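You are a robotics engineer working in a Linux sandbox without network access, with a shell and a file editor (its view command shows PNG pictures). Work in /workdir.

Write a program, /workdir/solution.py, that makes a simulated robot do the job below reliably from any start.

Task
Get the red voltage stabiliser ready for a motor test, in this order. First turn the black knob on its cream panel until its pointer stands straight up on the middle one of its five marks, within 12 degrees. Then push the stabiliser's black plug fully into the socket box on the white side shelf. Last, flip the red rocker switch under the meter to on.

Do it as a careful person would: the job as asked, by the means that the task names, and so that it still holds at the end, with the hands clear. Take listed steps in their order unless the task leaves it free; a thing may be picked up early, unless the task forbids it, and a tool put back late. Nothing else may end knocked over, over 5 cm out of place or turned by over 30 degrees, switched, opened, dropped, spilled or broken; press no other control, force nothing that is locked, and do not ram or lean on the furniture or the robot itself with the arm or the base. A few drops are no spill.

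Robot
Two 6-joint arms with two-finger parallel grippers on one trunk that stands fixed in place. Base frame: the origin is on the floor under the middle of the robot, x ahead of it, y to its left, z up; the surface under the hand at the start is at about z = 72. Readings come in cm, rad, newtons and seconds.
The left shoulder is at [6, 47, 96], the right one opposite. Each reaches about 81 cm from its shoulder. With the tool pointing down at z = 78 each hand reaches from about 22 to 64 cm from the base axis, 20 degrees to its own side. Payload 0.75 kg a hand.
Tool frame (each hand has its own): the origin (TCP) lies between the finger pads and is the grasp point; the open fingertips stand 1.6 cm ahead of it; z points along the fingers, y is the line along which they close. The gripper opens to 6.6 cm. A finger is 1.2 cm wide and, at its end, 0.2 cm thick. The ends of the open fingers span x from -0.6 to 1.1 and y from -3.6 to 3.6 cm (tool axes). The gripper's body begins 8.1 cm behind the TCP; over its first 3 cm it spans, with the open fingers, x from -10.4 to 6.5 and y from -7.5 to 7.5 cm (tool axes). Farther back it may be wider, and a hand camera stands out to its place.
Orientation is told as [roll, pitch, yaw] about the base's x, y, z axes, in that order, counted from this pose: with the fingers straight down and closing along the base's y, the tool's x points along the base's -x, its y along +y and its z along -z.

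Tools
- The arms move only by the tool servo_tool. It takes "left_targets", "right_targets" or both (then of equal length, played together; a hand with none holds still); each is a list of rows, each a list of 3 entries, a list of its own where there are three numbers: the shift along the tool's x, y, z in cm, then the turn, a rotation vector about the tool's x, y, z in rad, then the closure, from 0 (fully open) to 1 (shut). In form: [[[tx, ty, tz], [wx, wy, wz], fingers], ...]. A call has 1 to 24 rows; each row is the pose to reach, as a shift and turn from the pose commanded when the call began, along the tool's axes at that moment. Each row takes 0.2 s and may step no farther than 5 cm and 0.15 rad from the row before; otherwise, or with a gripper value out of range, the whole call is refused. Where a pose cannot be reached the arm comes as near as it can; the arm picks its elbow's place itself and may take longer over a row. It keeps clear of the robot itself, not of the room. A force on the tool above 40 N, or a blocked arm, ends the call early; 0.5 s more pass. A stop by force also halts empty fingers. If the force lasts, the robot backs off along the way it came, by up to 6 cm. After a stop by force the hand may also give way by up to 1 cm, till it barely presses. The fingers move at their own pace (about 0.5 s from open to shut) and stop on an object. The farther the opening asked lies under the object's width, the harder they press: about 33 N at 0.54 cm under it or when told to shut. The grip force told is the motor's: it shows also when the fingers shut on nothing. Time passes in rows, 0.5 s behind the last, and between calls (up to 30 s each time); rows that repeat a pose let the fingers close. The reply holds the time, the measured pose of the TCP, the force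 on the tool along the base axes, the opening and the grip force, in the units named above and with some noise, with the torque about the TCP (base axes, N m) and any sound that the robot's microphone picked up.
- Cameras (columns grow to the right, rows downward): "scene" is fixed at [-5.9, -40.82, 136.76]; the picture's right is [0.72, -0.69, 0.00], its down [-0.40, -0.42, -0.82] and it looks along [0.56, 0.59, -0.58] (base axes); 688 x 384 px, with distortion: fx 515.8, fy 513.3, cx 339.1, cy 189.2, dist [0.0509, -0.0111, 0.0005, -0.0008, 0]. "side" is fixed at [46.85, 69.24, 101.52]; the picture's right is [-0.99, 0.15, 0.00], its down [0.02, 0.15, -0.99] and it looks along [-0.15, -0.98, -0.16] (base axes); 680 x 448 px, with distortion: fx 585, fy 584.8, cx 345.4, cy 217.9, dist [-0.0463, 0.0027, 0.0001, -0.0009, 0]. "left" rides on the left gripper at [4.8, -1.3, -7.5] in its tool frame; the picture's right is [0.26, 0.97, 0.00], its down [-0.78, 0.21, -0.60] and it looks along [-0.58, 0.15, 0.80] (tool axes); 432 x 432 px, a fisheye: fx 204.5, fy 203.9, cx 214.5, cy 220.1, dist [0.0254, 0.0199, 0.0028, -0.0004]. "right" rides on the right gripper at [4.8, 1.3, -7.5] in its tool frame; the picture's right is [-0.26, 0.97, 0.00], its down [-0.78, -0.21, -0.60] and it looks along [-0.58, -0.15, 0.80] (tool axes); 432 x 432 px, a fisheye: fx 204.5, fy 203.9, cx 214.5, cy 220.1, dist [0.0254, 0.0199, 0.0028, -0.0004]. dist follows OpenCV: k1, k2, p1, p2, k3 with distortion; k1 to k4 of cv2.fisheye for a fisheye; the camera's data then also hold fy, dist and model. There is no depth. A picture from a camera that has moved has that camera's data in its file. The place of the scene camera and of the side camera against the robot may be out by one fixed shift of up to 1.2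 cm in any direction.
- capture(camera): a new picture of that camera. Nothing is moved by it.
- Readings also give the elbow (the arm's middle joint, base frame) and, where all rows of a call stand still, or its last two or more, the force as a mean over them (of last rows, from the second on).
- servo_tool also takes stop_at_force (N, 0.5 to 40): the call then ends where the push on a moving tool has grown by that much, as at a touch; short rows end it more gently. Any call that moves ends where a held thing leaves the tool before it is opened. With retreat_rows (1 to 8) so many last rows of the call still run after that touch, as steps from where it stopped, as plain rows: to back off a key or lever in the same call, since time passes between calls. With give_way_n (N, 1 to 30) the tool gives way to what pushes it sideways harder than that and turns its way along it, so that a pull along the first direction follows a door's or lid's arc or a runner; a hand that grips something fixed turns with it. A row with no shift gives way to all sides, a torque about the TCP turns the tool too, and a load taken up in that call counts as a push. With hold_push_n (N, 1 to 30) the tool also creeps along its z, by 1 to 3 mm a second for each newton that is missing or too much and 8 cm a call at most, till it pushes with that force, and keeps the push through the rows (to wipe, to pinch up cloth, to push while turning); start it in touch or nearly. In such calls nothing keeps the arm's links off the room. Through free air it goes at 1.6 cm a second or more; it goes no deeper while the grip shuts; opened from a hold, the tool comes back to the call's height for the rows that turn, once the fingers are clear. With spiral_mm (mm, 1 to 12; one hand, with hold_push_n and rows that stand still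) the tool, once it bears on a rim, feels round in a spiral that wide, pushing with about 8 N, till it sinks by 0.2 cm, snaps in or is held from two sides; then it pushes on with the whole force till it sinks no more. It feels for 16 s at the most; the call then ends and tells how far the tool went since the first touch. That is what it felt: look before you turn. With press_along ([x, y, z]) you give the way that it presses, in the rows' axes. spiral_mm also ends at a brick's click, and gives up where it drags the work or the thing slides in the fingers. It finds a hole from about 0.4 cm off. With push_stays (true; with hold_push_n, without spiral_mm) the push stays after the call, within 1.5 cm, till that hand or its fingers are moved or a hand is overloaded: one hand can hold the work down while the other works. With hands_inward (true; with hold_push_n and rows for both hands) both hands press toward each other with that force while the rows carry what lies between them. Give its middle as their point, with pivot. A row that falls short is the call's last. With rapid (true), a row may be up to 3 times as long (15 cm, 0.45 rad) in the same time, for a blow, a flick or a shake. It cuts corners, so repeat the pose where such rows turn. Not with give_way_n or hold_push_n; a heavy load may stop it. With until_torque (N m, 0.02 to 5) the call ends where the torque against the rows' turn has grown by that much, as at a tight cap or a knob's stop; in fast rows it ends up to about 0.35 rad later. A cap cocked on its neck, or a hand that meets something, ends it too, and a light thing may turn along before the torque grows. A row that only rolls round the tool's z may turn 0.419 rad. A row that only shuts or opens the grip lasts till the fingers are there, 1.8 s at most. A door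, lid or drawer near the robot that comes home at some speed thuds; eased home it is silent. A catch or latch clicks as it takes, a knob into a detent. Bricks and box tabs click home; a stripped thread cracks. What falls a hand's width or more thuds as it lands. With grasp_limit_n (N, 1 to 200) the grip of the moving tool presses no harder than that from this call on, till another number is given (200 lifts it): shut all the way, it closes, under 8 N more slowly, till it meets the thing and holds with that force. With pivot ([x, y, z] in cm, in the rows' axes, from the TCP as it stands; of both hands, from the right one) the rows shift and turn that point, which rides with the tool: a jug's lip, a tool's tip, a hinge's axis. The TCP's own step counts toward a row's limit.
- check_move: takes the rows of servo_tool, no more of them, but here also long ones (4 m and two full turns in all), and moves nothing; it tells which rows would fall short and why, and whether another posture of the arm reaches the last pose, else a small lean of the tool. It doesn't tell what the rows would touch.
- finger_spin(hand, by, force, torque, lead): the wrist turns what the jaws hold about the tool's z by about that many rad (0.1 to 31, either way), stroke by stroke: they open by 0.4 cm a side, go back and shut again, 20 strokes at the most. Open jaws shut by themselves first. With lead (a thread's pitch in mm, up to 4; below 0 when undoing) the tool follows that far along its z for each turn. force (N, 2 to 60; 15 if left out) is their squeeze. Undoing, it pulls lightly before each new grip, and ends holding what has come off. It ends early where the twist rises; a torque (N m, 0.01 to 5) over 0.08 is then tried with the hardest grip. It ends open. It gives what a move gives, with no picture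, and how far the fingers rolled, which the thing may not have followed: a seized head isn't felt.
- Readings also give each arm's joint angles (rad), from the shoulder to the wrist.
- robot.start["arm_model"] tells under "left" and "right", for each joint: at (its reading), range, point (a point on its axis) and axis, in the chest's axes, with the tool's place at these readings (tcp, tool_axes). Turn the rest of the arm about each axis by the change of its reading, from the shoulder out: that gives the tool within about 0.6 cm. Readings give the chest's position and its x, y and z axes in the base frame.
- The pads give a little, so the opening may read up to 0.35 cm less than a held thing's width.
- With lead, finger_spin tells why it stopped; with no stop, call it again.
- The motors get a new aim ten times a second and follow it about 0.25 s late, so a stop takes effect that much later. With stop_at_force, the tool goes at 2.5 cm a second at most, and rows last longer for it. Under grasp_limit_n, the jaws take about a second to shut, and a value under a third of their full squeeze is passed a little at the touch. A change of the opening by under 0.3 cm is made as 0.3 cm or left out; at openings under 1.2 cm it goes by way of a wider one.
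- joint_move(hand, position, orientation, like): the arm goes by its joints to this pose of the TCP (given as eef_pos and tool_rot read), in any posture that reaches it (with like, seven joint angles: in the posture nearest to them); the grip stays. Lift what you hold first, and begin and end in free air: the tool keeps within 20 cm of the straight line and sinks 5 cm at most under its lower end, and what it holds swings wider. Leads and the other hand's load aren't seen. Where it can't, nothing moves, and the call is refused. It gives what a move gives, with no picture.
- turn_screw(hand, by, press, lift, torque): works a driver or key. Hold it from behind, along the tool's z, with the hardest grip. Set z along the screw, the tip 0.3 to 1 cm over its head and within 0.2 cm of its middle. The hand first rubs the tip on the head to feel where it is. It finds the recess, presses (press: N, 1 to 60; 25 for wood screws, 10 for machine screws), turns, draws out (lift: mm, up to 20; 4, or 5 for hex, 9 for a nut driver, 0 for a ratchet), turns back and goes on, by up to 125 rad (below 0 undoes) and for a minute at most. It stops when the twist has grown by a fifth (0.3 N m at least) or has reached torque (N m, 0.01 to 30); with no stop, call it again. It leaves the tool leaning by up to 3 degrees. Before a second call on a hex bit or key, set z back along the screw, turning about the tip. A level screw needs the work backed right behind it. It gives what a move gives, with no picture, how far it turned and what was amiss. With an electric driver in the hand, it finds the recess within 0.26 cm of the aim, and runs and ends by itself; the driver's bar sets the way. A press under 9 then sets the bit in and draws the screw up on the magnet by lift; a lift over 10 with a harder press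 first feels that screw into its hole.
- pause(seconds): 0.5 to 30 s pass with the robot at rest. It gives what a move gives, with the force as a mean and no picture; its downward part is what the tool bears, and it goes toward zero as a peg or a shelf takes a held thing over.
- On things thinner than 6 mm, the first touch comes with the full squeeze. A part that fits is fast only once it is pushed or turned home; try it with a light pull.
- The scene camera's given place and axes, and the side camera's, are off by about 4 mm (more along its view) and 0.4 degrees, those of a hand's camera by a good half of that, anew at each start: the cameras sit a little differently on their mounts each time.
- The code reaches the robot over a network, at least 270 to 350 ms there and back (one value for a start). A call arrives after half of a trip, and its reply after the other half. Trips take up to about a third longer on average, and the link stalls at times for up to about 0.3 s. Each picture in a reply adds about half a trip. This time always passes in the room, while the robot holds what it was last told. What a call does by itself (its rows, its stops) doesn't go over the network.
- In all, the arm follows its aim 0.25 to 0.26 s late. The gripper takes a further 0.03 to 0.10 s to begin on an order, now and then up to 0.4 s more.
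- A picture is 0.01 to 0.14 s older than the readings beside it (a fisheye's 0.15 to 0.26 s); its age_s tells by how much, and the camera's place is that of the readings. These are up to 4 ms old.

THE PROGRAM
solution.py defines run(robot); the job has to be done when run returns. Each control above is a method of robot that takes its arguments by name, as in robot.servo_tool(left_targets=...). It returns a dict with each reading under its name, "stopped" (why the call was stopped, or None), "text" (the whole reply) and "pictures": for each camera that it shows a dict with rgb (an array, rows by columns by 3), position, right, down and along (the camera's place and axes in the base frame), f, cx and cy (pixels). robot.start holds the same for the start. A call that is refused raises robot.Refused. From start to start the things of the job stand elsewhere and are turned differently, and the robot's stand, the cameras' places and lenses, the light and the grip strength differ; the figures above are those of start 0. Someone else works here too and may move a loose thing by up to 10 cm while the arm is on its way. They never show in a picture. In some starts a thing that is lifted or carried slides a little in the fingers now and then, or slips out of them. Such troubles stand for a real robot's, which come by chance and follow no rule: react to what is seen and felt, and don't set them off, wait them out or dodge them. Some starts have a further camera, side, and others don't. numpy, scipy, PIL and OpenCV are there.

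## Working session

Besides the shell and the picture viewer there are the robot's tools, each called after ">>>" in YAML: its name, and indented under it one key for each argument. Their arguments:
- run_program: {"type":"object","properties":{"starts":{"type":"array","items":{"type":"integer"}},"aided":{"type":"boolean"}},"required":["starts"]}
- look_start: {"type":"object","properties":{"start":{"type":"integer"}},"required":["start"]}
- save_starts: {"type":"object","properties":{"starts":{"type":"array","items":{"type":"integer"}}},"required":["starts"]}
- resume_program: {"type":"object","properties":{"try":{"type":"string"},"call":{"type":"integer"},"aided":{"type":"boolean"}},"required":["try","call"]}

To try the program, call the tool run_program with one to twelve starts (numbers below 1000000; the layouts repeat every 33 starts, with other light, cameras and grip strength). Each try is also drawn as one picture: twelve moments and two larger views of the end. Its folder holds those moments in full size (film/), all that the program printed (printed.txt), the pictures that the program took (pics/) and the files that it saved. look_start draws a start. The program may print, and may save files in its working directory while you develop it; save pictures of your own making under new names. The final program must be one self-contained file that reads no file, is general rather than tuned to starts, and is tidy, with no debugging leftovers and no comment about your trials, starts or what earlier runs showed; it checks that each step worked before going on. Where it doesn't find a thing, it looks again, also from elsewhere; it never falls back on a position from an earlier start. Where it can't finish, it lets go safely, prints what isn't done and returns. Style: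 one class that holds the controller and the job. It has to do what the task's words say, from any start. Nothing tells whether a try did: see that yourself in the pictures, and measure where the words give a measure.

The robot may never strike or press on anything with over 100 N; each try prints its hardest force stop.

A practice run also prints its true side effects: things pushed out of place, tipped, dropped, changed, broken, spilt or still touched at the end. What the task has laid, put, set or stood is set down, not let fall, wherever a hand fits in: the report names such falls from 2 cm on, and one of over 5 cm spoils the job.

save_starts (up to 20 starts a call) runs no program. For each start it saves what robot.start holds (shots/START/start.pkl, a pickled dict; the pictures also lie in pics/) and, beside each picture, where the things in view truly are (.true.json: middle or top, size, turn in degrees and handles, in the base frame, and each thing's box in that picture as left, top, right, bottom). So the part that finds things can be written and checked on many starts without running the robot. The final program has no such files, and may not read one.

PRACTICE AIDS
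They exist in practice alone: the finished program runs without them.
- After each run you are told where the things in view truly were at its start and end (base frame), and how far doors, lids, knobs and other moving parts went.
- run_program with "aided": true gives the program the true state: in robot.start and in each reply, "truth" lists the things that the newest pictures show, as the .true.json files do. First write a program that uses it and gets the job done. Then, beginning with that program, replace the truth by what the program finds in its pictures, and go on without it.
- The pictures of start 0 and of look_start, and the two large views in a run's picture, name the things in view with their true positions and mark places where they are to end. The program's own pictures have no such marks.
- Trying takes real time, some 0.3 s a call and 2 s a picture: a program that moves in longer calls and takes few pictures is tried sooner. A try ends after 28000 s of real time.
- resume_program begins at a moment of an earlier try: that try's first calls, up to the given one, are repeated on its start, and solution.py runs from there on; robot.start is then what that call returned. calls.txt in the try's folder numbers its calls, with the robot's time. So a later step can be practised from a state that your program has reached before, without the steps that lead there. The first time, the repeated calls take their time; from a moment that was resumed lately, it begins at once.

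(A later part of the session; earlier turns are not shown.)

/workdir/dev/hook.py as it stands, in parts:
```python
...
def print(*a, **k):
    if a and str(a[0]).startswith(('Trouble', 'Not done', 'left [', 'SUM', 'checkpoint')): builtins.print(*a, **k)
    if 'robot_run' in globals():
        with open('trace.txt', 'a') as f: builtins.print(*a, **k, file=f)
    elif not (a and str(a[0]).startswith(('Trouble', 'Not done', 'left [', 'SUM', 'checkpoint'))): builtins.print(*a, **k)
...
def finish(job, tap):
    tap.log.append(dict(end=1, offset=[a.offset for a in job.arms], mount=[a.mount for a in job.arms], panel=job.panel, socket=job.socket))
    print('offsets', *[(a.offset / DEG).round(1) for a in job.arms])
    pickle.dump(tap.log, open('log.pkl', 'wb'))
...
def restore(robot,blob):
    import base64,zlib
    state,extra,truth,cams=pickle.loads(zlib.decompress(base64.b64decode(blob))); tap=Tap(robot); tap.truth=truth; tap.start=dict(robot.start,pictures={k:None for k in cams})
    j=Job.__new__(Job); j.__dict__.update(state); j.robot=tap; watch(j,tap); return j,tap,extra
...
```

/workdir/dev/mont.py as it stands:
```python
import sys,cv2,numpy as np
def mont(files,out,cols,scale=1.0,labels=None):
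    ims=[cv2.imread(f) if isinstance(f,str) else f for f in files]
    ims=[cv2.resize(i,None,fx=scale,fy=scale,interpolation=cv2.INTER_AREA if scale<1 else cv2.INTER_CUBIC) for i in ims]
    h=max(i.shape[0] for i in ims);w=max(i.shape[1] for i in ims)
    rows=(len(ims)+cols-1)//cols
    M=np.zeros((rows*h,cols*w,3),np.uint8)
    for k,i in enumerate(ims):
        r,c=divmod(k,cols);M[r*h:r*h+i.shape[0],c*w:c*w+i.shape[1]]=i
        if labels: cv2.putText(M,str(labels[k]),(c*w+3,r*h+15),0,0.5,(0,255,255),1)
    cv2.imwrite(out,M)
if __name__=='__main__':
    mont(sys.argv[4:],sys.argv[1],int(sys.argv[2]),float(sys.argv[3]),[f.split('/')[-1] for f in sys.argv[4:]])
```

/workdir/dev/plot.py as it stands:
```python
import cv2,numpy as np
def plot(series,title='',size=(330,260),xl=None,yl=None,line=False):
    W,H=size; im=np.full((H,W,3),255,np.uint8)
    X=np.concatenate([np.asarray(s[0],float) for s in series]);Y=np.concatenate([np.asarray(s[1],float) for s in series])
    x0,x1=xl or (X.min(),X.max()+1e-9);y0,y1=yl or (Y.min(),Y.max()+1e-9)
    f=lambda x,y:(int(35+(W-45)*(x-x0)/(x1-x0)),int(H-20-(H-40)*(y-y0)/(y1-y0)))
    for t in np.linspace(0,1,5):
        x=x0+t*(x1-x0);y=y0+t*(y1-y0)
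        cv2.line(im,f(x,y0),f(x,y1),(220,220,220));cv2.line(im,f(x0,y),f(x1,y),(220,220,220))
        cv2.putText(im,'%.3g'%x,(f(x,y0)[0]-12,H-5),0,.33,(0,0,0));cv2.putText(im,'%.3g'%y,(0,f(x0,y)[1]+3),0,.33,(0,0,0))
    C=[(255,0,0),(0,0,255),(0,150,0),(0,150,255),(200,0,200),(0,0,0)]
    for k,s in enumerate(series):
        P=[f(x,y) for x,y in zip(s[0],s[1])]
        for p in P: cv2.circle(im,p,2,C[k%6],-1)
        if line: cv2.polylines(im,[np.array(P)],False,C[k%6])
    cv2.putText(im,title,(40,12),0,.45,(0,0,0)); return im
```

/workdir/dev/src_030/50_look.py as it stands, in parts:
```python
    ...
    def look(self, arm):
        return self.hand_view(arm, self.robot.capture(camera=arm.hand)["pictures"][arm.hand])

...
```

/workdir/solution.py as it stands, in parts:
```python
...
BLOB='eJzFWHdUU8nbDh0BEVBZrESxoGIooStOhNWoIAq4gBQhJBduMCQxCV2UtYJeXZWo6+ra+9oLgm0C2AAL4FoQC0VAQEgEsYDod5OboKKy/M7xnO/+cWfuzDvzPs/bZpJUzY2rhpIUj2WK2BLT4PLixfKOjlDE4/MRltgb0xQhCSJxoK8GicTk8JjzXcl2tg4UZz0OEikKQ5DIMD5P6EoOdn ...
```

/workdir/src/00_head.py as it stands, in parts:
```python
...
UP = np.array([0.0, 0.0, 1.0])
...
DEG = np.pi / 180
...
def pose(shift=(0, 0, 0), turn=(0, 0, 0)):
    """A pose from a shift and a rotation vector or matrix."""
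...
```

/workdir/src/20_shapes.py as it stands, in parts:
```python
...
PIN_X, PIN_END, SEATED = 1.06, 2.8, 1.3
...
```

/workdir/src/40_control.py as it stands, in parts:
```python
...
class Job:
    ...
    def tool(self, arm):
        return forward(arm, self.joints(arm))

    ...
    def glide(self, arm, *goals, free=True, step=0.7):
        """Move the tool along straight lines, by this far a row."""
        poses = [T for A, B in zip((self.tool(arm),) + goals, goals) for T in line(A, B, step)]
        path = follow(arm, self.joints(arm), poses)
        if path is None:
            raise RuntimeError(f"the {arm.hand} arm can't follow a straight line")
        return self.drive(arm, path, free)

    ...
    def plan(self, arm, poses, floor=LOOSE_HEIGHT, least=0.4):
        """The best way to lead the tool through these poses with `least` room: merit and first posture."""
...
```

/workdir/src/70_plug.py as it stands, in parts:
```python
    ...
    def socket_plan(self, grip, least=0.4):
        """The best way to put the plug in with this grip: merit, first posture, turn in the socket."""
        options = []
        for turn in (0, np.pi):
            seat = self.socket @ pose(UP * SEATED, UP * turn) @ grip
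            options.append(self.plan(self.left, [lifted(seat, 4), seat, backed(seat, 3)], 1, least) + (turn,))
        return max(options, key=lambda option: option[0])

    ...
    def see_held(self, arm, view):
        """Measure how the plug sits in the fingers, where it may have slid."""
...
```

```bash
cd /workdir && ls runs | tail -20 && cat dev/p3.py dev/g2.py && cat runs/035_start131/trace.txt | tail -50; python dev/p3.py 035_start131 8 118 | cut -c1-170 | head -130
```

```text
030_start100
030_start101
030_start102
030_start105
030_start114
030_start116
030_start122
030_start128
030_start129
030_start131
031_start131
032_start131
033_start102
033_start116
033_start2
033_start45
033_start54
033_start57
034_start131
035_start131
# plug pose in the socket frame (by the program's own belief) for each call of a push
exec(open('dev/lib.py').read())
L=loadlog(sys.argv[1]); a0,a1=int(sys.argv[2]),int(sys.argv[3]); end=L[-1]; arm=describe_arm(L[0]['rep'],'left'); off=end['offset'][0]; mount=end['mount'][0]
k=-1; grip=None; S=None
for l in L:
    if l.get('fit')=='plug_shape' and l['spread'][0]==0.15: grip=inv(l['T'])@l['place']@inv(mount)
    if l.get('fit')=='socket_shape': S=l['T']
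    if 'call' not in l: continue
    k+=1
    if not a0<=k<=a1 or grip is None: continue
    if l['call']=='capture': print(k,'cap grip',apply(grip,FINGERTIP),'tilt %.0f'%(np.arccos(-grip[2,2])/DEG)); continue
    r=l['rep']; q=polished(arm,np.delete(r['left_joint angles'],2)*arm.sign,tool_reading(r,'left'))+off
    P=inv(S)@forward(arm,q)@inv(grip); P=P if P[0,0]>0 else P@pose(turn=UP*np.pi)
    print(k,len(l['kw'].get('left_targets',[])),P[:3,3],(rotvec(P)/DEG).round(1),'op',r['left_opening'],'gf',r['left_grasp_force'],'F',r['left_contact_force'],'|F| %.0f'%np.linalg.norm(r['left_contact_force']),[x for x in r['text'].split('\n') if 'heard' in x] or '','STOP' if r['stopped'] else '')
exec(open('dev/lib.py').read())
L=loadlog(sys.argv[1]); C=[l for l in L if 'call' in l]
ims=[]
for k in map(int,sys.argv[2:]):
    l=C[k]
    for n,p in l['rep']['pictures'].items():
        im=np.clip(np.asarray(p['rgb'])[...,::-1]*1.4,0,255).astype(np.uint8); im=cv2.resize(im,(432,432)) ; cv2.putText(im,'%d %s'%(k,n),(3,13),0,.45,(255,255,0)); ims.append(im)
mont(ims,'dev/m.png',3)
   fit#2 plug q=0.82 moved [ 0.03 -0.01 -0.01] [-0.3 -0.6  0. ]
   fit#7 plug q=0.83 moved [ 0.04 -0.    0.  ] [ 0.1 -0.4 -0.2]
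   fit#8 socket q=0.78 moved [ 0.06 -0.03 -0.01] [-0.1  0.1 -0.2]
   fit#11 plug q=0.78 moved [ 0.05 -0.01 -0.01] [ 0.  -0.2 -0.4]
   fit#12 socket q=0.79 moved [ 0.01  0.   -0.01] [-0.1 -0.  -0.1]
> push_plug left call 7
   fit#39 plug q=0.78 moved [0.04 0.02 0.08] [-0.7  0.4 -0. ]
   fit#40 socket q=0.78 moved [ 0.    0.01 -0.02] [-0.1  0.1 -0.1]
   fit#43 plug q=0.79 moved [ 0.02 -0.01 -0.  ] [-0.1  0.3  0.2]
   fit#44 socket q=0.75 moved [-0.01 -0.02 -0.05] [-0.  0. -0.]
> push_plug left call 41
   fit#68 plug q=0.81 moved [ 0.03 -0.01  0.08] [ 0.4 -0.4 -0.2]
   fit#69 socket q=0.73 moved [ 0.01 -0.01  0.02] [-0.1  0.  -0.1]
   fit#74 plug q=0.81 moved [ 0.04 -0.01 -0.01] [-0.  -0.3 -0.5]
   fit#75 socket q=0.78 moved [-0.02 -0.02  0.01] [ 0.   0.  -0.1]
> push_plug left call 68
   fit#106 plug q=0.84 moved [ 0.01 -0.01  0.07] [ 0.   0.2 -0. ]
   fit#107 socket q=0.77 moved [ 0.02  0.02 -0.03] [-0.1  0.1 -0.1]
   fit#110 plug q=0.88 moved [ 0.03 -0.   -0.  ] [-0.1  0.3 -0.1]
   fit#111 socket q=0.78 moved [-0.03  0.02 -0.02] [ 0.   0.1 -0.1]
> push_plug left call 100
   fit#136 plug q=0.77 moved [-0.06  0.02  0.07] [-0.7 -0.7  0.1]
SUM True True
offsets [ 0.   0.   0.1  1.3  0.8 -1.9] [ 0. -0.  0.  0.  0. -0.]
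8 4 [-0.14  0.01  3.03] [-0.   0.2 -0.1] op 3.3 gf 29.1 F [2.5, -2.2, 5.8] |F| 7  
9 3 [0.05 0.13 2.83] [ 0.1  0.2 -0.2] op 3.3 gf 28.7 F [-8.4, 2.9, 6.5] |F| 11  
10 4 [-0.22  0.01  1.89] [ 0.1 -0.  -0.3] op 3.3 gf 29.2 F [-13.6, 7.0, 8.1] |F| 17  
11 3 [-0.09 -0.14  2.1 ] [ 0.1 -0.3 -0.1] op 3.3 gf 29.0 F [-2.7, 0.8, -0.5] |F| 3  
12 3 [-0.1   0.12  1.76] [ 0.6 -0.2 -0.1] op 3.3 gf 29.0 F [3.1, -2.8, 6.8] |F| 8  
13 3 [-0.03 -0.08  1.54] [-0.1 -0.1  0.4] op 3.3 gf 29.2 F [-3.0, -0.1, 11.6] |F| 12  
14 3 [-0.01 -0.02  1.36] [-0.2 -0.1  0.1] op 3.3 gf 29.0 F [3.9, -2.9, 11.0] |F| 12  
15 3 [-0.    0.03  1.32] [-0.2 -0.4 -0.2] op 3.3 gf 29.0 F [6.8, -6.4, 13.4] |F| 16  
16 3 [0.01 0.06 1.3 ] [-0.  -0.5  0.1] op 3.29 gf 28.7 F [5.2, -2.7, 15.0] |F| 16  
17 3 [0.02 0.06 1.3 ] [-0.1 -0.5 -0.3] op 3.29 gf 28.4 F [8.2, -7.4, 17.2] |F| 20  
18 3 [0.03 0.08 1.28] [-0.  -0.5  0.2] op 3.29 gf 29.0 F [6.4, -3.5, 19.0] |F| 20  
19 3 [0.01 0.1  1.22] [ 0.1 -0.7 -0.2] op 3.29 gf 29.1 F [0.1, -3.9, 19.7] |F| 20  
20 3 [0.01 0.11 1.21] [ 0.2 -0.9 -0.3] op 3.29 gf 28.6 F [0.0, -3.2, 22.1] |F| 22  
21 3 [-0.    0.11  1.19] [ 0.2 -0.9 -0.5] op 3.29 gf 29.4 F [9.6, -9.2, 23.7] |F| 27  
22 3 [0.01 0.16 1.18] [ 0.3 -0.9 -0.5] op 3.29 gf 29.3 F [0.1, -3.1, 26.6] |F| 27  
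23 4 [ 0.06 -0.09  1.42] [-0.  -0.  -0.1] op 3.29 gf 29.1 F [-22.0, 10.9, 10.9] |F| 27  
24 3 [0.01 0.14 1.7 ] [-0.7 -0.1  0.1] op 3.29 gf 29.5 F [16.4, -10.8, -6.7] |F| 21  
25 3 [-0.21 -0.23  1.53] [-0.3 -0.3  0.2] op 3.29 gf 28.9 F [-16.6, 8.7, 8.7] |F| 21  
26 3 [-0.22 -0.52  1.54] [-0.4 -0.2 -0.1] op 3.29 gf 29.0 F [-17.6, 8.3, 8.8] |F| 21  
27 3 [ 0.04 -0.68  1.55] [-0.5 -0.1 -0.2] op 3.29 gf 28.9 F [-17.9, 7.7, 9.5] |F| 22  
28 4 [ 0.42 -0.34  1.71] [-0.5  0.   0.1] op 3.29 gf 29.0 F [14.5, -9.5, -5.8] |F| 18  
29 4 [ 0.3  -0.03  1.69] [-0.6 -0.  -0. ] op 3.29 gf 29.3 F [17.0, -11.4, -7.8] |F| 22  
30 9 [0.44 0.24 3.95] [-0.2 -0.2 -0.1] op 3.29 gf 30.0 F [16.7, -9.5, -9.8] |F| 22  
31 3 [0.19 0.04 4.43] [-0.  -0.1  0. ] op 3.29 gf 28.8 F [0.3, 0.5, -9.5] |F| 10  
32 3 [ 0.   -0.01  4.37] [ 0.  -0.1 -0. ] op 3.29 gf 29.0 F [1.7, -1.0, 5.2] |F| 6  
33 cap grip [-0.04 -0.96 -0.24] tilt 32
34 4 [ 0.   -0.11  3.67] [ 0.  -0.3 -0.1] op 3.29 gf 29.1 F [-10.7, 6.0, 5.7] |F| 14  
35 cap grip [-0.03 -0.97 -0.33] tilt 31
36 17 [-6.04  0.3   3.32] [ 0.4  0.  -0. ] op 3.29 gf 28.8 F [-1.6, 0.4, 5.0] |F| 5  
37 7 [-2.88 -0.06  3.25] [0.1 0.1 0.3] op 3.29 gf 29.1 F [-15.9, 9.3, 5.2] |F| 19  
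38 10 [2.51 0.07 3.06] [ 0.1 -0.1 -0. ] op 3.29 gf 29.1 F [-16.7, 6.6, 5.8] |F| 19  
39 cap grip [-0.03 -0.97 -0.33] tilt 31
40 6 [0.11 0.05 2.96] [-0.  -0.4 -0. ] op 3.29 gf 29.4 F [19.5, -9.9, -9.3] |F| 24  
41 cap grip [-0.03 -0.97 -0.33] tilt 31
42 3 [0.01 0.11 2.81] [ 0.2 -0.2 -0.2] op 3.29 gf 28.9 F [-12.1, 6.0, 4.4] |F| 14  
43 4 [-0.01  0.11  1.95] [ 0.2 -0.   0. ] op 3.29 gf 29.7 F [-14.8, 6.3, 8.0] |F| 18  
44 3 [0.01 0.07 1.97] [ 0.1 -0.   0. ] op 3.29 gf 29.1 F [-13.2, 7.2, 7.4] |F| 17  
45 3 [-0.05  0.04  1.88] [ 0.2 -0.  -0.2] op 3.29 gf 29.0 F [-11.1, 5.1, 7.7] |F| 14  
46 3 [-0.2  -0.2   1.58] [-0.5  0.1 -0.3] op 3.29 gf 29.0 F [-0.5, -2.1, 10.6] |F| 11  
47 3 [-0.35 -0.18  1.44] [-0.4 -0.1 -0.3] op 3.29 gf 28.9 F [-3.1, -1.8, 12.4] |F| 13  
48 3 [-0.91 -0.15  1.24] [-0.1 -0.  -0.8] op 3.31 gf 28.9 F [-4.3, -4.5, 12.9] |F| 14  
49 4 [-0.55 -0.05  1.16] [-0.  -0.1 -0.2] op 3.29 gf 29.1 F [-7.4, -0.2, 5.1] |F| 9  
50 3 [-0.2   0.2   1.63] [-0.3 -0.1 -0. ] op 3.29 gf 28.9 F [16.5, -11.9, -8.7] |F| 22  
51 3 [-0.46 -0.01  1.39] [-0.1 -0.4 -0.1] op 3.29 gf 29.1 F [-16.0, 10.0, 8.5] |F| 21  
52 3 [-0.42 -0.38  1.41] [-0.3 -0.4 -0. ] op 3.29 gf 29.3 F [-18.3, 8.8, 7.8] |F| 22  
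53 3 [-0.15 -0.5   1.35] [-0.1 -0.4 -0.1] op 3.29 gf 29.3 F [-16.0, 5.4, 8.2] |F| 19  
54 3 [-0.02 -0.34  1.26] [-0.2  0.  -0.5] op 3.29 gf 29.3 F [11.4, -10.5, -1.8] |F| 16  
55 3 [ 0.06 -0.03  1.4 ] [-0.4  0.1 -0.1] op 3.29 gf 29.0 F [16.6, -12.8, -8.2] |F| 23  
56 9 [ 0.01 -0.02  3.75] [-0.5  0.1 -0.2] op 3.29 gf 29.4 F [16.6, -10.0, -10.9] |F| 22  
57 3 [-0.04  0.06  4.17] [ 0.4 -0.   0.1] op 3.29 gf 29.1 F [-0.2, 0.1, -9.9] |F| 10  
58 cap grip [-0.03 -0.97 -0.33] tilt 31
59 3 [0.16 0.02 3.24] [0.5 0.1 0.4] op 3.29 gf 28.6 F [-2.4, 0.0, 5.5] |F| 6  
60 3 [0.09 0.12 3.32] [1.  0.2 0.5] op 3.29 gf 28.8 F [4.0, -2.3, -9.8] |F| 11  
61 3 [0.03 0.04 3.65] [0.8 0.3 0.5] op 3.29 gf 29.2 F [7.8, -3.8, -9.8] |F| 13  
62 cap grip [-0.03 -0.96 -0.41] tilt 32
63 17 [-6.03  0.29  3.45] [ 0.4 -0.  -0.1] op 3.29 gf 29.3 F [-2.0, 1.1, 5.2] |F| 6  
64 7 [-2.92  0.04  3.26] [0.  0.1 0. ] op 3.29 gf 29.3 F [-15.1, 9.7, 3.9] |F| 18  
65 10 [2.39 0.04 3.  ] [0.1 0.2 0.1] op 3.29 gf 29.1 F [-17.3, 7.0, 5.0] |F| 19  
66 cap grip [-0.03 -0.95 -0.4 ] tilt 32
67 6 [ 0.06 -0.03  3.23] [-0.2 -0.2 -0.1] op 3.29 gf 29.3 F [19.5, -9.1, -9.8] |F| 24  
68 cap grip [-0.03 -0.95 -0.4 ] tilt 32
69 3 [-0.02  0.05  2.83] [-0.1 -0.2 -0.2] op 3.29 gf 29.0 F [1.5, -1.1, 5.6] |F| 6  
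70 4 [-0.13  0.05  1.96] [-0.1  0.1 -0.4] op 3.29 gf 28.4 F [-10.5, 4.9, 8.0] |F| 14  
71 3 [0.08 0.1  1.89] [-0.1  0.2 -0.2] op 3.29 gf 28.9 F [-15.5, 7.6, 6.6] |F| 18  
72 3 [-0.1   0.03  1.79] [-0.1  0.2 -0.2] op 3.29 gf 29.6 F [-15.5, 8.4, 6.1] |F| 19  
73 3 [0.04 0.05 1.42] [-0.1 -0.1 -0. ] op 3.29 gf 28.8 F [-13.5, 6.9, 10.3] |F| 18  
74 3 [ 0.01 -0.01  1.3 ] [-0.2 -0.3 -0.2] op 3.29 gf 28.7 F [0.1, -0.5, 12.2] |F| 12  
75 3 [ 0.02 -0.02  1.26] [-0.3 -0.4 -0.1] op 3.29 gf 28.9 F [10.1, -5.6, 13.6] |F| 18  
76 3 [0.01 0.   1.26] [-0.2 -0.5 -0.1] op 3.29 gf 28.7 F [0.7, -0.2, 16.9] |F| 17  
77 3 [0.03 0.05 1.25] [-0.1 -0.4  0.1] op 3.29 gf 28.9 F [-0.6, 0.8, 17.8] |F| 18  
78 3 [0.03 0.06 1.25] [ 0.  -0.4 -0.1] op 3.29 gf 29.0 F [5.7, -2.6, 19.5] |F| 20  
79 3 [0.02 0.07 1.24] [ 0.  -0.7 -0.7] op 3.29 gf 28.8 F [5.9, -4.6, 21.9] |F| 23  
80 3 [0.04 0.09 1.22] [ 0.1 -0.8 -0.7] op 3.29 gf 29.1 F [7.5, -4.1, 23.8] |F| 25  
81 3 [0.03 0.08 1.21] [ 0.  -0.8 -0.7] op 3.29 gf 28.8 F [15.9, -9.0, 25.7] |F| 32  
82 3 [0.03 0.09 1.2 ] [ 0.1 -1.  -0.8] op 3.29 gf 28.9 F [11.2, -7.5, 26.8] |F| 30  
83 4 [0.03 0.04 1.28] [-0.3 -0.1  0.2] op 3.29 gf 28.5 F [-7.5, 4.2, 9.3] |F| 13  
84 3 [0.03 0.03 1.71] [-0.8 -0.2 -0.1] op 3.29 gf 29.3 F [14.5, -8.5, -8.3] |F| 19  
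85 4 [-0.13 -0.06  1.46] [-0.4 -0.4  0.1] op 3.29 gf 29.1 F [-15.1, 9.7, 7.6] |F| 19  
86 3 [-0.37 -0.49  1.44] [-0.4 -0.3 -0. ] op 3.29 gf 28.5 F [-17.3, 9.7, 8.5] |F| 22  
87 3 [-0.17 -0.62  1.51] [-0.4 -0.3 -0.1] op 3.29 gf 29.0 F [-17.9, 7.6, 8.6] |F| 21  
88 4 [-0.41 -0.35  1.3 ] [-0.3  0.3 -0.6] op 3.29 gf 28.7 F [9.0, -8.3, 0.7] |F| 12  
89 4 [0.04 0.05 1.68] [-0.6 -0.2 -0.2] op 3.29 gf 28.8 F [15.6, -8.7, -7.7] |F| 19  
90 9 [0.12 0.11 4.19] [-0.5 -0.3 -0.3] op 3.29 gf 29.0 F [15.5, -9.3, -10.1] |F| 21  
91 3 [ 0.12 -0.02  4.33] [-0.1 -0.2 -0.2] op 3.29 gf 29.0 F [-15.8, 9.8, 4.3] |F| 19  
92 cap grip [-0.03 -0.95 -0.4 ] tilt 32
93 4 [-0.04 -0.02  3.55] [ 0.2 -0.   0.2] op 3.29 gf 28.9 F [3.4, -2.4, 5.3] |F| 7  
94 cap grip [-0.01 -0.94 -0.47] tilt 32
95 17 [-6.01  0.02  3.62] [-0. -0.  0.] op 3.29 gf 28.5 F [1.8, -0.8, 5.4] |F| 6  
96 7 [-3.11 -0.03  3.25] [-0.   0.   0.1] op 3.29 gf 28.8 F [-14.9, 9.1, 5.1] |F| 18  
97 10 [2.3  0.02 3.01] [ 0.  -0.1  0.3] op 3.29 gf 28.7 F [-16.9, 6.6, 4.7] |F| 19  
98 cap grip [-0.03 -0.93 -0.48] tilt 32
99 6 [0.03 0.1  2.98] [ 0.  -0.5  0.3] op 3.29 gf 29.0 F [18.3, -10.8, -8.8] |F| 23  
100 cap grip [-0.03 -0.93 -0.48] tilt 32
101 3 [0.1  0.11 2.87] [-0.1 -0.4  0. ] op 3.29 gf 29.3 F [-10.7, 4.9, 6.0] |F| 13  
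102 4 [0.12 0.06 1.98] [-0.  -0.3  0.1] op 3.29 gf 29.1 F [-14.9, 8.2, 8.3] |F| 19  
103 3 [0.08 0.03 1.95] [-0.1 -0.3  0.1] op 3.29 gf 28.6 F [-1.2, 0.0, 5.3] |F| 5  
104 3 [ 0.05 -0.01  1.91] [-0.2 -0.3 -0.1] op 3.29 gf 29.1 F [4.0, -2.9, 5.3] |F| 7  
105 3 [-0.08  0.09  1.87] [ 0.  -0.  -0.3] op 3.29 gf 29.5 F [8.6, -5.8, -1.1] |F| 10  
106 3 [ 0.04 -0.1   1.45] [-0.3 -0.1  0.1] op 3.29 gf 28.8 F [-16.5, 10.0, 11.1] |F| 22  
107 3 [ 0.01 -0.05  1.32] [-0.4 -0.2 -0. ] op 3.29 gf 28.9 F [-8.4, 4.4, 12.1] |F| 15  
108 3 [-0.   -0.02  1.31] [-0.2 -0.4 -0. ] op 3.29 gf 28.2 F [3.8, -1.6, 14.9] |F| 15  
109 3 [0.  0.  1.3] [-0.1 -0.3 -0.1] op 3.29 gf 29.1 F [-1.7, -0.3, 16.5] |F| 17  
110 3 [-0.01  0.01  1.29] [-0.1 -0.3 -0.5] op 3.29 gf 29.2 F [5.5, -4.1, 17.8] |F| 19  
111 3 [0.01 0.02 1.27] [-0.1 -0.4 -0.2] op 3.29 gf 28.9 F [3.0, -1.5, 21.0] |F| 21  
112 3 [0.02 0.03 1.27] [-0.1 -0.5 -0.4] op 3.29 gf 29.3 F [6.2, -3.1, 23.4] |F| 24  
113 3 [0.03 0.03 1.23] [-0.  -0.8 -0.4] op 3.29 gf 29.2 F [7.2, -3.7, 21.9] |F| 23 ['heard: snap'] 
114 4 [0.01 0.03 1.27] [ 0.1 -0.9 -0.3] op 3.29 gf 28.7 F [5.5, -2.0, -1.0] |F| 6  
115 4 [-0.08 -0.05  1.31] [-0.1 -0.7 -0.3] op 4.59 gf 0.0 F [-3.1, 1.8, 0.7] |F| 4  
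116 8 [-0.01  2.3   4.46] [ 0.1 -0.8 -0.2] op 4.59 gf 0.0 F [16.9, -9.6, -8.1] |F| 21  
117 4 [0.03 2.3  4.51] [ 0.1 -0.9 -0.4] op 6.59 gf 0.1 F [10.0, -7.7, -8.1] |F| 15  
118 cap grip [-0.03 -0.93 -0.48] tilt 32
```

```bash
cd /workdir && python dev/g2.py 035_start131 35 39 41 66 68 98 100 118
```

```text
(no output)
```

View /workdir/dev/m.png

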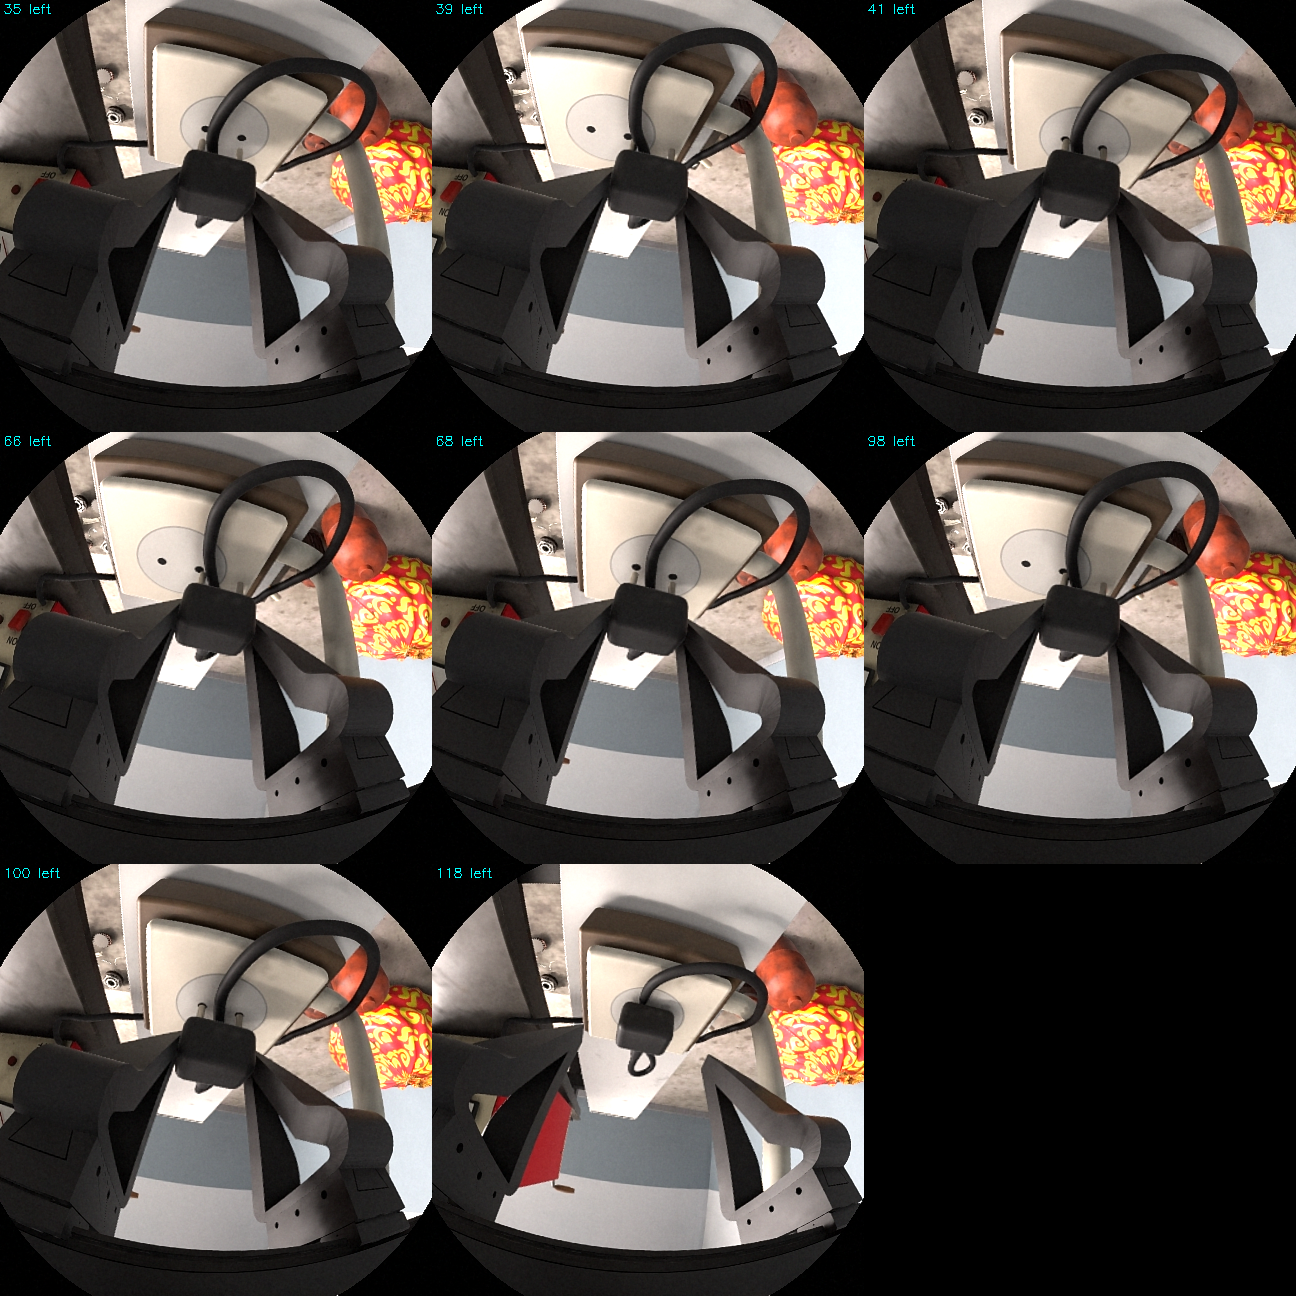

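```bash
cd /workdir && python dev/p3.py 034_start131 0 60 | cut -c1-150 | sed -n '1,60p' | awk 'NR<9||NR>28'; cat dev/x1.py; cat dev/lib.py
```

```text
def run(robot):
    j,tap,_=restore(robot,BLOB); arm=j.left; j.troubles=0; j.plug=pose(j.plug_place)
    s0=j.sweep_face
    def sweep(a,s): s0(a,s); j.look(a); j.glide(a,lifted(s,PIN_END+.2)@j.grip); j.look(a)
    j.sweep_face=sweep
    try:
        j.insert_plug(arm); j.plug=j.held(arm); j.let_go(arm,arm.holding+1.3); print('SUM',j.latched,j.plug_shows(arm,j.plug))
    finally: finish(j,tap)
import sys,os,pickle,json,glob; sys.path.insert(0,'/workdir/dev')
exec(compile(''.join(open(_f).read() for _f in sorted(glob.glob('/workdir/src/*.py'))),'SRC','exec'))
exec(open('/workdir/dev/hook.py').read()); exec(open('/workdir/dev/cam.py').read())
from mont import mont
from plot import plot
camT=camera_place; toolT=tool_reading
def loadstart(s):
    st=pickle.load(open(f'/workdir/shots/{s}/start.pkl','rb')); st['truth']=[t for f in glob.glob(f'/workdir/shots/{s}/pics/*.true.json') for t in json.load(open(f))['things']]
    return st
def truth(s): return true_frames({t['name']:t for t in loadstart(s%33)['truth']})
def loadlog(run): return pickle.load(open((glob.glob(f'/workdir/runs/{run}/log.pkl') or glob.glob(f'/workdir/runs/{run}*/log.pkl'))[0],'rb'))
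def overlay(view,shape,T,half=None,size=432,gain=1.4,others=(),label=None):
    o,px,n=drawn(view,shape,T)
    c=(px.min(0)+px.max(0))/2; half=half or max(20,(px.max(0)-px.min(0)).max()*.6); k=size/(2*half)
    M=np.array([[k,0,size/2-k*c[0]],[0,k,size/2-k*c[1]]])
    rgb=view.rgb[...,::-1]*gain; rgb=rgb.copy(); rgb[...,0]+=40*(1-view.free)
    im=np.clip(cv2.warpAffine(rgb,M,(size,size),flags=cv2.INTER_CUBIC),0,255).astype(np.uint8)
    for sh,TT,col in list(others)+[(shape,T,None)]:
        o,px,n=drawn(view,sh,TT)
        for p,kind in zip(px,o[:,6]):
            q=M@np.r_[p,1]; cv2.circle(im,(int(q[0]*16),int(q[1]*16)),18,col or [(0,255,0),(0,255,255),(255,0,255)][int(kind)],-1,cv2.LINE_AA,4)
    if label: cv2.putText(im,label,(3,13),0,.45,(255,255,0))
    return im
def startviews(st,cams=('scene','side','left','right')):
    V={}
    for k in cams:
        v=make_view(st['pictures'][k],camT(st['pictures'][k]))
        if k in HANDS: hide_fingers(v,toolT(st,k),6.6)
        V[k]=v
    return V
def logview(L,i):
    l=L[i]; pic=L[l['pic']]['rep']['pictures'][l['hand']]; v=make_view(pic,l['place']); v.free=np.unpackbits(l['free']).reshape(v.free.shape).astype(np.float32); return v
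def showfits(run,ids=None,size=300,cols=5,gain=1.4,out='dev/m.png',half=None):
    L=loadlog(run); ids=ids or [i for i,l in enumerate(L) if 'fit' in l]
    mont([overlay(logview(L,i),globals()[L[i]['fit']],L[i]['T'],size=size,gain=gain,half=half,label='%d q%.2f'%(i,L[i]['q'])) for i in ids],out,cols)
def setq(j,a,q):
    T=forward(a,q); j.now[a.hand+'_joint angles']=np.insert(q*a.sign,2,0); j.now[a.hand+'_eef_pos']=T[:3,3]; j.now[a.hand+'_tool_rot']=Rotation.from_matrix(T[:3,:3]@TOOL_DOWN).as_euler('xyz')
def mock(s):
    st=loadstart(s); j=Job(SimpleNamespace(start=st)); j.now=dict(st); j.panel,j.socket,j.plug=truth(s)
    for a in j.arms:
        a.mount=a.told_mount; inward=-np.sign(a.shoulder[1]); setq(j,a,postures(a,aimed(a.shoulder+(23*np.cos(.4),inward*23*np.sin(.4),8),inward*.4,75*DEG,0))[0])
    return jTraceback (most recent call last):
  File "/workdir/dev/p3.py", line 13, in <module>
    P=inv(S)@forward(arm,q)@inv(grip); P=P if P[0,0]>0 else P@pose(turn=UP*np.pi)
      ~~~^^^
  File "SRC", line 37, in inv
TypeError: 'NoneType' object is not subscriptable
```

```bash
cd /workdir && cat runs/034_start131/trace.txt; python dev/p3.py 034_start131 8 60 | cut -c1-150; grep -n capture runs/034_start131/calls.txt
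```

```text
   fit#2 plug q=0.82 moved [ 0.03 -0.01 -0.01] [-0.3 -0.6  0. ]
   fit#8 plug q=0.82 moved [0.04 0.01 0.01] [-0.1 -0.3 -0.3]
   fit#9 socket q=0.76 moved [ 0.02 -0.02 -0.01] [-0.1  0.1 -0.1]
   fit#13 plug q=0.78 moved [ 0.04 -0.01 -0.01] [-0.  -0.2 -0.6]
   fit#14 socket q=0.75 moved [ 0.   -0.01 -0.02] [ 0.1 -0.  -0.2]
> push_plug left call 9
   fit#31 plug q=0.81 moved [0.05 0.01 0.01] [-0.4 -0.3  0.3]
   fit#32 socket q=0.80 moved [0.02 0.01 0.  ] [-0.1  0.1 -0.1]
   fit#35 plug q=0.78 moved [0.04 0.01 0.01] [ 0.2 -0.3  0.2]
   fit#36 socket q=0.77 moved [ 0.   -0.01 -0.02] [ 0.   0.  -0.1]
> push_plug left call 31
   fit#62 plug q=0.82 moved [-0.12  0.05 -0.  ] [-1.1 -0.2  0.6]
SUM True True
offsets [-0.   0.1  0.   1.3  0.8 -1.8] [ 0.  0. -0. -0. -0.  0.]
8 3 [-0.12 -0.09  3.66] [ 0.  -0.3 -0.4] op 3.3 gf 29.1 F [-7.9, 2.3, 5.6] |F| 10  
9 cap grip [-0.03 -0.99 -0.26] tilt 32
10 4 [0.06 0.03 2.86] [-0.3 -0.1  0.3] op 3.3 gf 28.8 F [-3.7, 2.0, 5.9] |F| 7  
11 4 [-0.05 -0.17  2.08] [-0.   0.  -0.1] op 3.3 gf 28.9 F [-14.5, 8.0, 9.0] |F| 19  
12 3 [0.01 0.08 1.84] [ 0.4 -0.1 -0. ] op 3.3 gf 29.0 F [10.7, -6.3, -2.4] |F| 13  
13 3 [-0.18 -0.17  1.55] [-0.7 -0.   0.2] op 3.3 gf 29.2 F [-2.7, -0.8, 11.1] |F| 11  
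14 3 [-0.54 -0.16  1.44] [-0.5  0.1 -0.4] op 3.3 gf 28.6 F [-2.3, -3.8, 9.9] |F| 11  
15 3 [-0.52 -0.21  1.46] [-0.6 -0.   0.1] op 3.3 gf 28.4 F [-2.9, -2.0, 8.6] |F| 9  
16 4 [-0.06  0.07  1.86] [-0.8 -0.3  0.1] op 3.3 gf 28.8 F [12.3, -9.4, -7.3] |F| 17  
17 4 [-0.69 -0.13  1.61] [-0.4 -0.1 -0.2] op 3.3 gf 29.4 F [-12.7, 4.9, 8.8] |F| 16  
18 3 [-0.71 -0.35  1.56] [-0.3  0.  -0.4] op 3.3 gf 29.3 F [-18.2, 6.2, 10.7] |F| 22  
19 4 [-0.42 -0.49  1.58] [-0.3  0.  -0.4] op 3.3 gf 28.9 F [-16.5, 5.7, 9.5] |F| 20  
20 4 [-0.32 -0.37  1.44] [-0.5  0.2 -0.6] op 3.3 gf 29.2 F [-1.2, -3.2, 8.8] |F| 9  
21 4 [ 0.   -0.09  1.83] [-0.9 -0.4 -0.1] op 3.29 gf 29.5 F [15.2, -11.6, -5.5] |F| 20  
22 9 [0.01 0.   4.25] [-0.9 -0.4 -0.4] op 3.29 gf 28.5 F [16.8, -9.7, -10.3] |F| 22  
23 3 [0.03 0.22 3.88] [ 0.6 -0.  -0. ] op 3.29 gf 29.1 F [-16.9, 7.9, 4.2] |F| 19  
24 3 [0.14 0.05 4.42] [-0.  -0.1 -0.2] op 3.29 gf 29.4 F [6.5, -4.4, -9.3] |F| 12  
25 cap grip [-0.03 -0.98 -0.26] tilt 32
26 4 [0.06 0.15 3.56] [ 0.3 -0.2  0.3] op 3.29 gf 29.9 F [-16.3, 7.7, 4.6] |F| 19  
27 cap grip [-0.05 -0.98 -0.27] tilt 31
28 16 [-6.08  0.09  3.62] [ 0.  -0.1  0.2] op 3.29 gf 29.4 F [2.3, -1.7, 5.2] |F| 6  
29 7 [-3.05  0.01  3.22] [0.1 0.1 0.3] op 3.29 gf 29.0 F [-15.1, 8.2, 4.5] |F| 18  
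30 8 [ 0.98 -0.22  3.26] [-0.1  0.2  0.3] op 3.29 gf 29.3 F [-16.8, 6.0, 5.2] |F| 19  
31 cap grip [-0.04 -0.99 -0.28] tilt 32
32 4 [0.28 0.   2.81] [-0.  -0.2  0.2] op 3.29 gf 28.9 F [18.9, -10.5, -10.2] |F| 24  
33 3 [-0.04  0.13  2.95] [ 0.1 -0.2  0.1] op 3.29 gf 28.6 F [19.6, -9.7, -8.8] |F| 24  
34 4 [0.07 0.1  2.06] [-0.3 -0.3  0. ] op 3.29 gf 29.2 F [-14.5, 6.7, 8.1] |F| 18  
35 3 [ 0.08 -0.02  1.93] [-0.4 -0.2 -0.1] op 3.29 gf 29.1 F [-16.6, 7.6, 7.6] |F| 20  
36 3 [-0.22  0.2   1.64] [-0.1 -0.1 -0.2] op 3.29 gf 28.9 F [12.7, -7.9, -0.8] |F| 15  
37 3 [-0.14  0.04  1.81] [-0.3 -0.2 -0.1] op 3.29 gf 29.0 F [-6.4, 1.3, -0.1] |F| 7  
38 3 [-0.1   0.03  1.84] [-0.5 -0.3 -0.3] op 3.29 gf 29.0 F [-1.0, -0.4, -0.6] |F| 1  
39 3 [-0.28 -0.21  1.58] [-0.6  0.   0.3] op 3.29 gf 29.0 F [-9.8, 3.2, 11.3] |F| 15  
40 3 [-0.4  -0.1   1.37] [-0.5  0.2 -0.5] op 3.29 gf 29.1 F [-0.1, -3.7, 11.2] |F| 12  
41 3 [-0.7  -0.02  1.17] [ 0.1  0.5 -0.5] op 3.3 gf 29.0 F [-9.5, 0.2, 13.8] |F| 17  
42 3 [-0.18  0.02  1.24] [-0.2 -0.1 -0.4] op 3.29 gf 29.1 F [5.9, -6.3, -1.0] |F| 9  
43 3 [0.12 0.02 1.67] [-0.6 -0.2  0.2] op 3.29 gf 28.6 F [13.6, -9.2, -7.7] |F| 18  
44 4 [-0.01  0.02  1.37] [-0.3 -0.2  0.2] op 3.29 gf 28.9 F [-14.4, 8.4, 6.7] |F| 18  
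45 3 [-0.02 -0.12  1.33] [ 0.1 -0.1  0.1] op 3.29 gf 28.9 F [-21.0, 13.5, 12.2] |F| 28  
46 3 [ 0.06 -0.17  1.32] [ 0.4  0.3 -0. ] op 3.29 gf 28.4 F [-28.0, 13.6, 14.9] |F| 35  
47 3 [ 0.09 -0.11  1.22] [-0.   0.4 -0.1] op 3.29 gf 28.5 F [-0.2, -3.2, 12.9] |F| 13 ['heard: snap'] 
48 3 [ 0.07 -0.06  1.24] [ 0.1  0.4 -0.2] op 3.29 gf 29.1 F [-1.5, -0.5, -0.4] |F| 2  
49 4 [-0.5  -0.12  1.24] [0.3 0.8 0.1] op 4.5 gf 0.1 F [-1.3, -2.1, -0.9] |F| 3  
50 8 [0.5  2.01 4.69] [-0.3  0.2  0.3] op 4.59 gf 0.0 F [15.9, -8.7, -9.3] |F| 20  
51 4 [0.46 2.2  4.64] [0.3 0.3 0.1] op 6.59 gf 0.1 F [6.9, -4.1, -8.4] |F| 12  
52 cap grip [-0.04 -0.99 -0.28] tilt 32
4:4 15.5 s capture
6:6 19.7 s capture
7:7 21.5 s capture
11:11 28.6 s capture
20:20 49.3 s capture
22:22 55.3 s capture
29:29 73.5 s capture
33:33 84.5 s capture
34:34 85.1 s capture
36:36 89.5 s capture
38:38 92.9 s capture
40:40 99.8 s capture
42:42 106.2 s capture
45:45 132.2 s capture
47:47 135.9 s capture
57:57 159.1 s capture
58:58 159.6 s capture
60:60 167.5 s capture
62:62 184.3 s capture
64:64 189.6 s capture
66:66 192.8 s capture
70:70 200.6 s capture
73:73 208.5 s capture
78:78 216.3 s capture
79:79 216.9 s capture
84:84 224.8 s capture
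87:87 230.0 s capture
103:103 257.0 s capture
105:105 260.4 s capture
109:109 270.8 s capture
130:130 303.9 s capture
```

```bash
cd /workdir && python dev/g2.py 034_start131 9 31 52 && cp dev/m.png dev/m2.png; python dev/g2.py 030_start131 57 58 60 62 64 66 70 73 78
```

```text
(no output)
```

View /workdir/dev/m2.png

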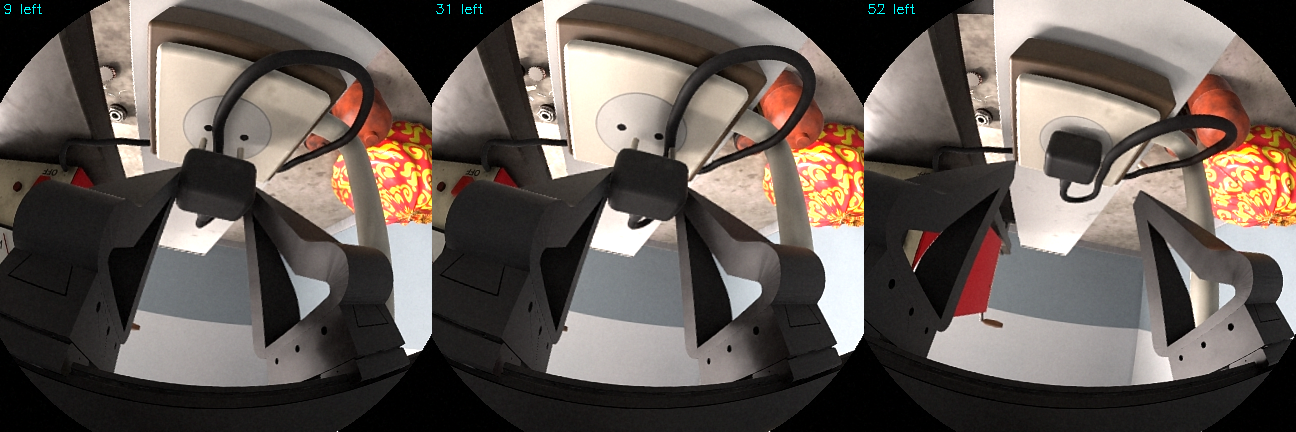

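View /workdir/dev/m.png

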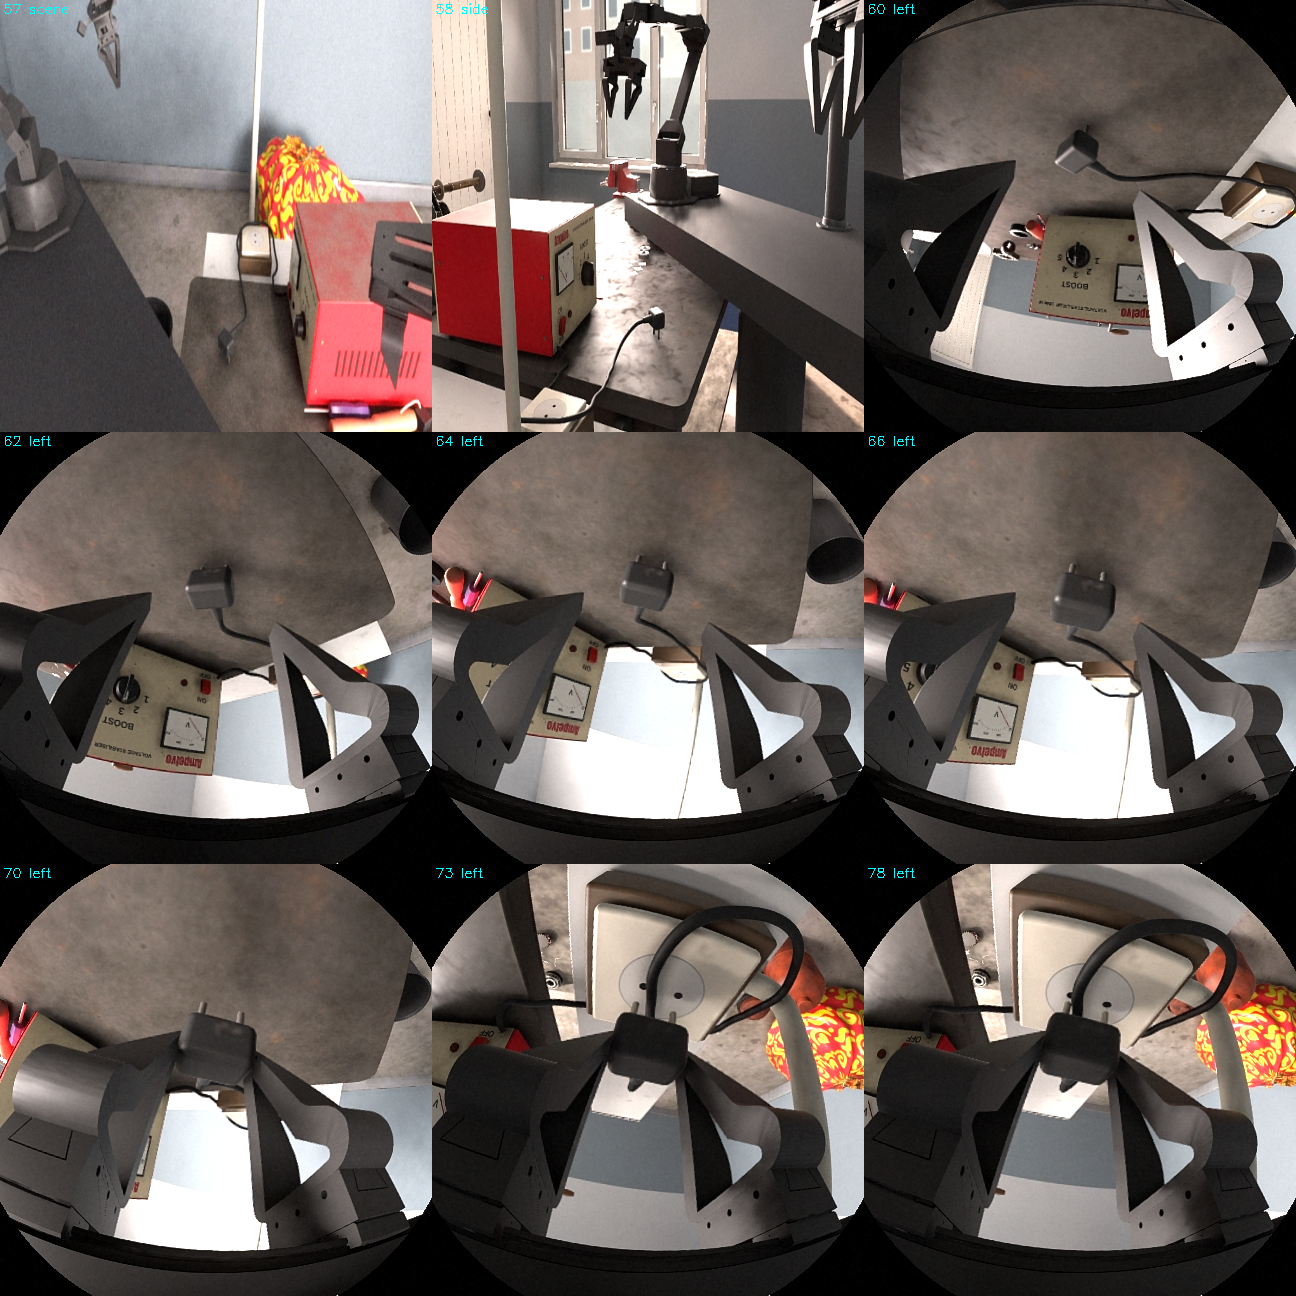

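```bash
cd /workdir && cat dev/xb.sh && cat > dev/x2.py <<'EOF'
def run(robot):
    j,tap,_=restore(robot,BLOB); arm=j.left; j.troubles=0; j.plug=pose(j.plug_place)
    j.see_held(arm,j.look(arm)); _,q,turn=j.socket_plan(j.grip,0); socket=j.socket@pose(turn=UP*turn)
    X=j.socket[:3,0]; tail=-socket[:3,1]; tail=tail*np.sign(tail@(socket[:3,3]-arm.shoulder))
    def P(x,y,h,yaw=0): return pose(x*X+y*tail+(PIN_END+h)*UP)@socket@pose(turn=UP*yaw*DEG)@j.grip
    V={'plain':[(0,0,7),(-6,0,7),(-6,0,.9),(0,0,.6)],
       'low':[(0,0,1.5),(-7,0,1.5),(-7,0,.5),(0,0,.5)],
       'far':[(0,0,7),(-6,3,7),(-6,3,.9),(-2,2,.6),(0,0,.6)],
       'near':[(0,0,7),(-6,-4,7),(-6,-4,.9),(0,0,.6)],
       'yaw':[(0,0,7),(-6,0,7,30),(-6,0,.9,30),(-1,0,.6,30),(0,0,.6)],
       'high':[(0,0,14),(-8,0,14),(-8,0,.9),(0,0,.6)]}
    try:
        for name,v in V.items():
            poses=[P(*p) for p in v]
            if j.plan(arm,[j.tool(arm)]+poses,1,0)[1] is None: print('SUM',name,'no plan'); continue
            j.glide(arm,*poses[:-1],step=1.5); j.look(arm); j.glide(arm,poses[-1]); j.look(arm)
            print('SUM',name,len([l for l in tap.log if 'call' in l])-1)
            j.glide(arm,P(2.4,0,.6),P(0,0,.6)); j.look(arm)
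    finally: finish(j,tap)
EOF
dev/xb.sh x2 030_start131_78
```

```text
#!/bin/bash
cd /workdir; cat src/*.py dev/hook.py dev/$1.py > solution.py; echo "BLOB='$(cat dev/blob_$2.txt)'" >> solution.py
```

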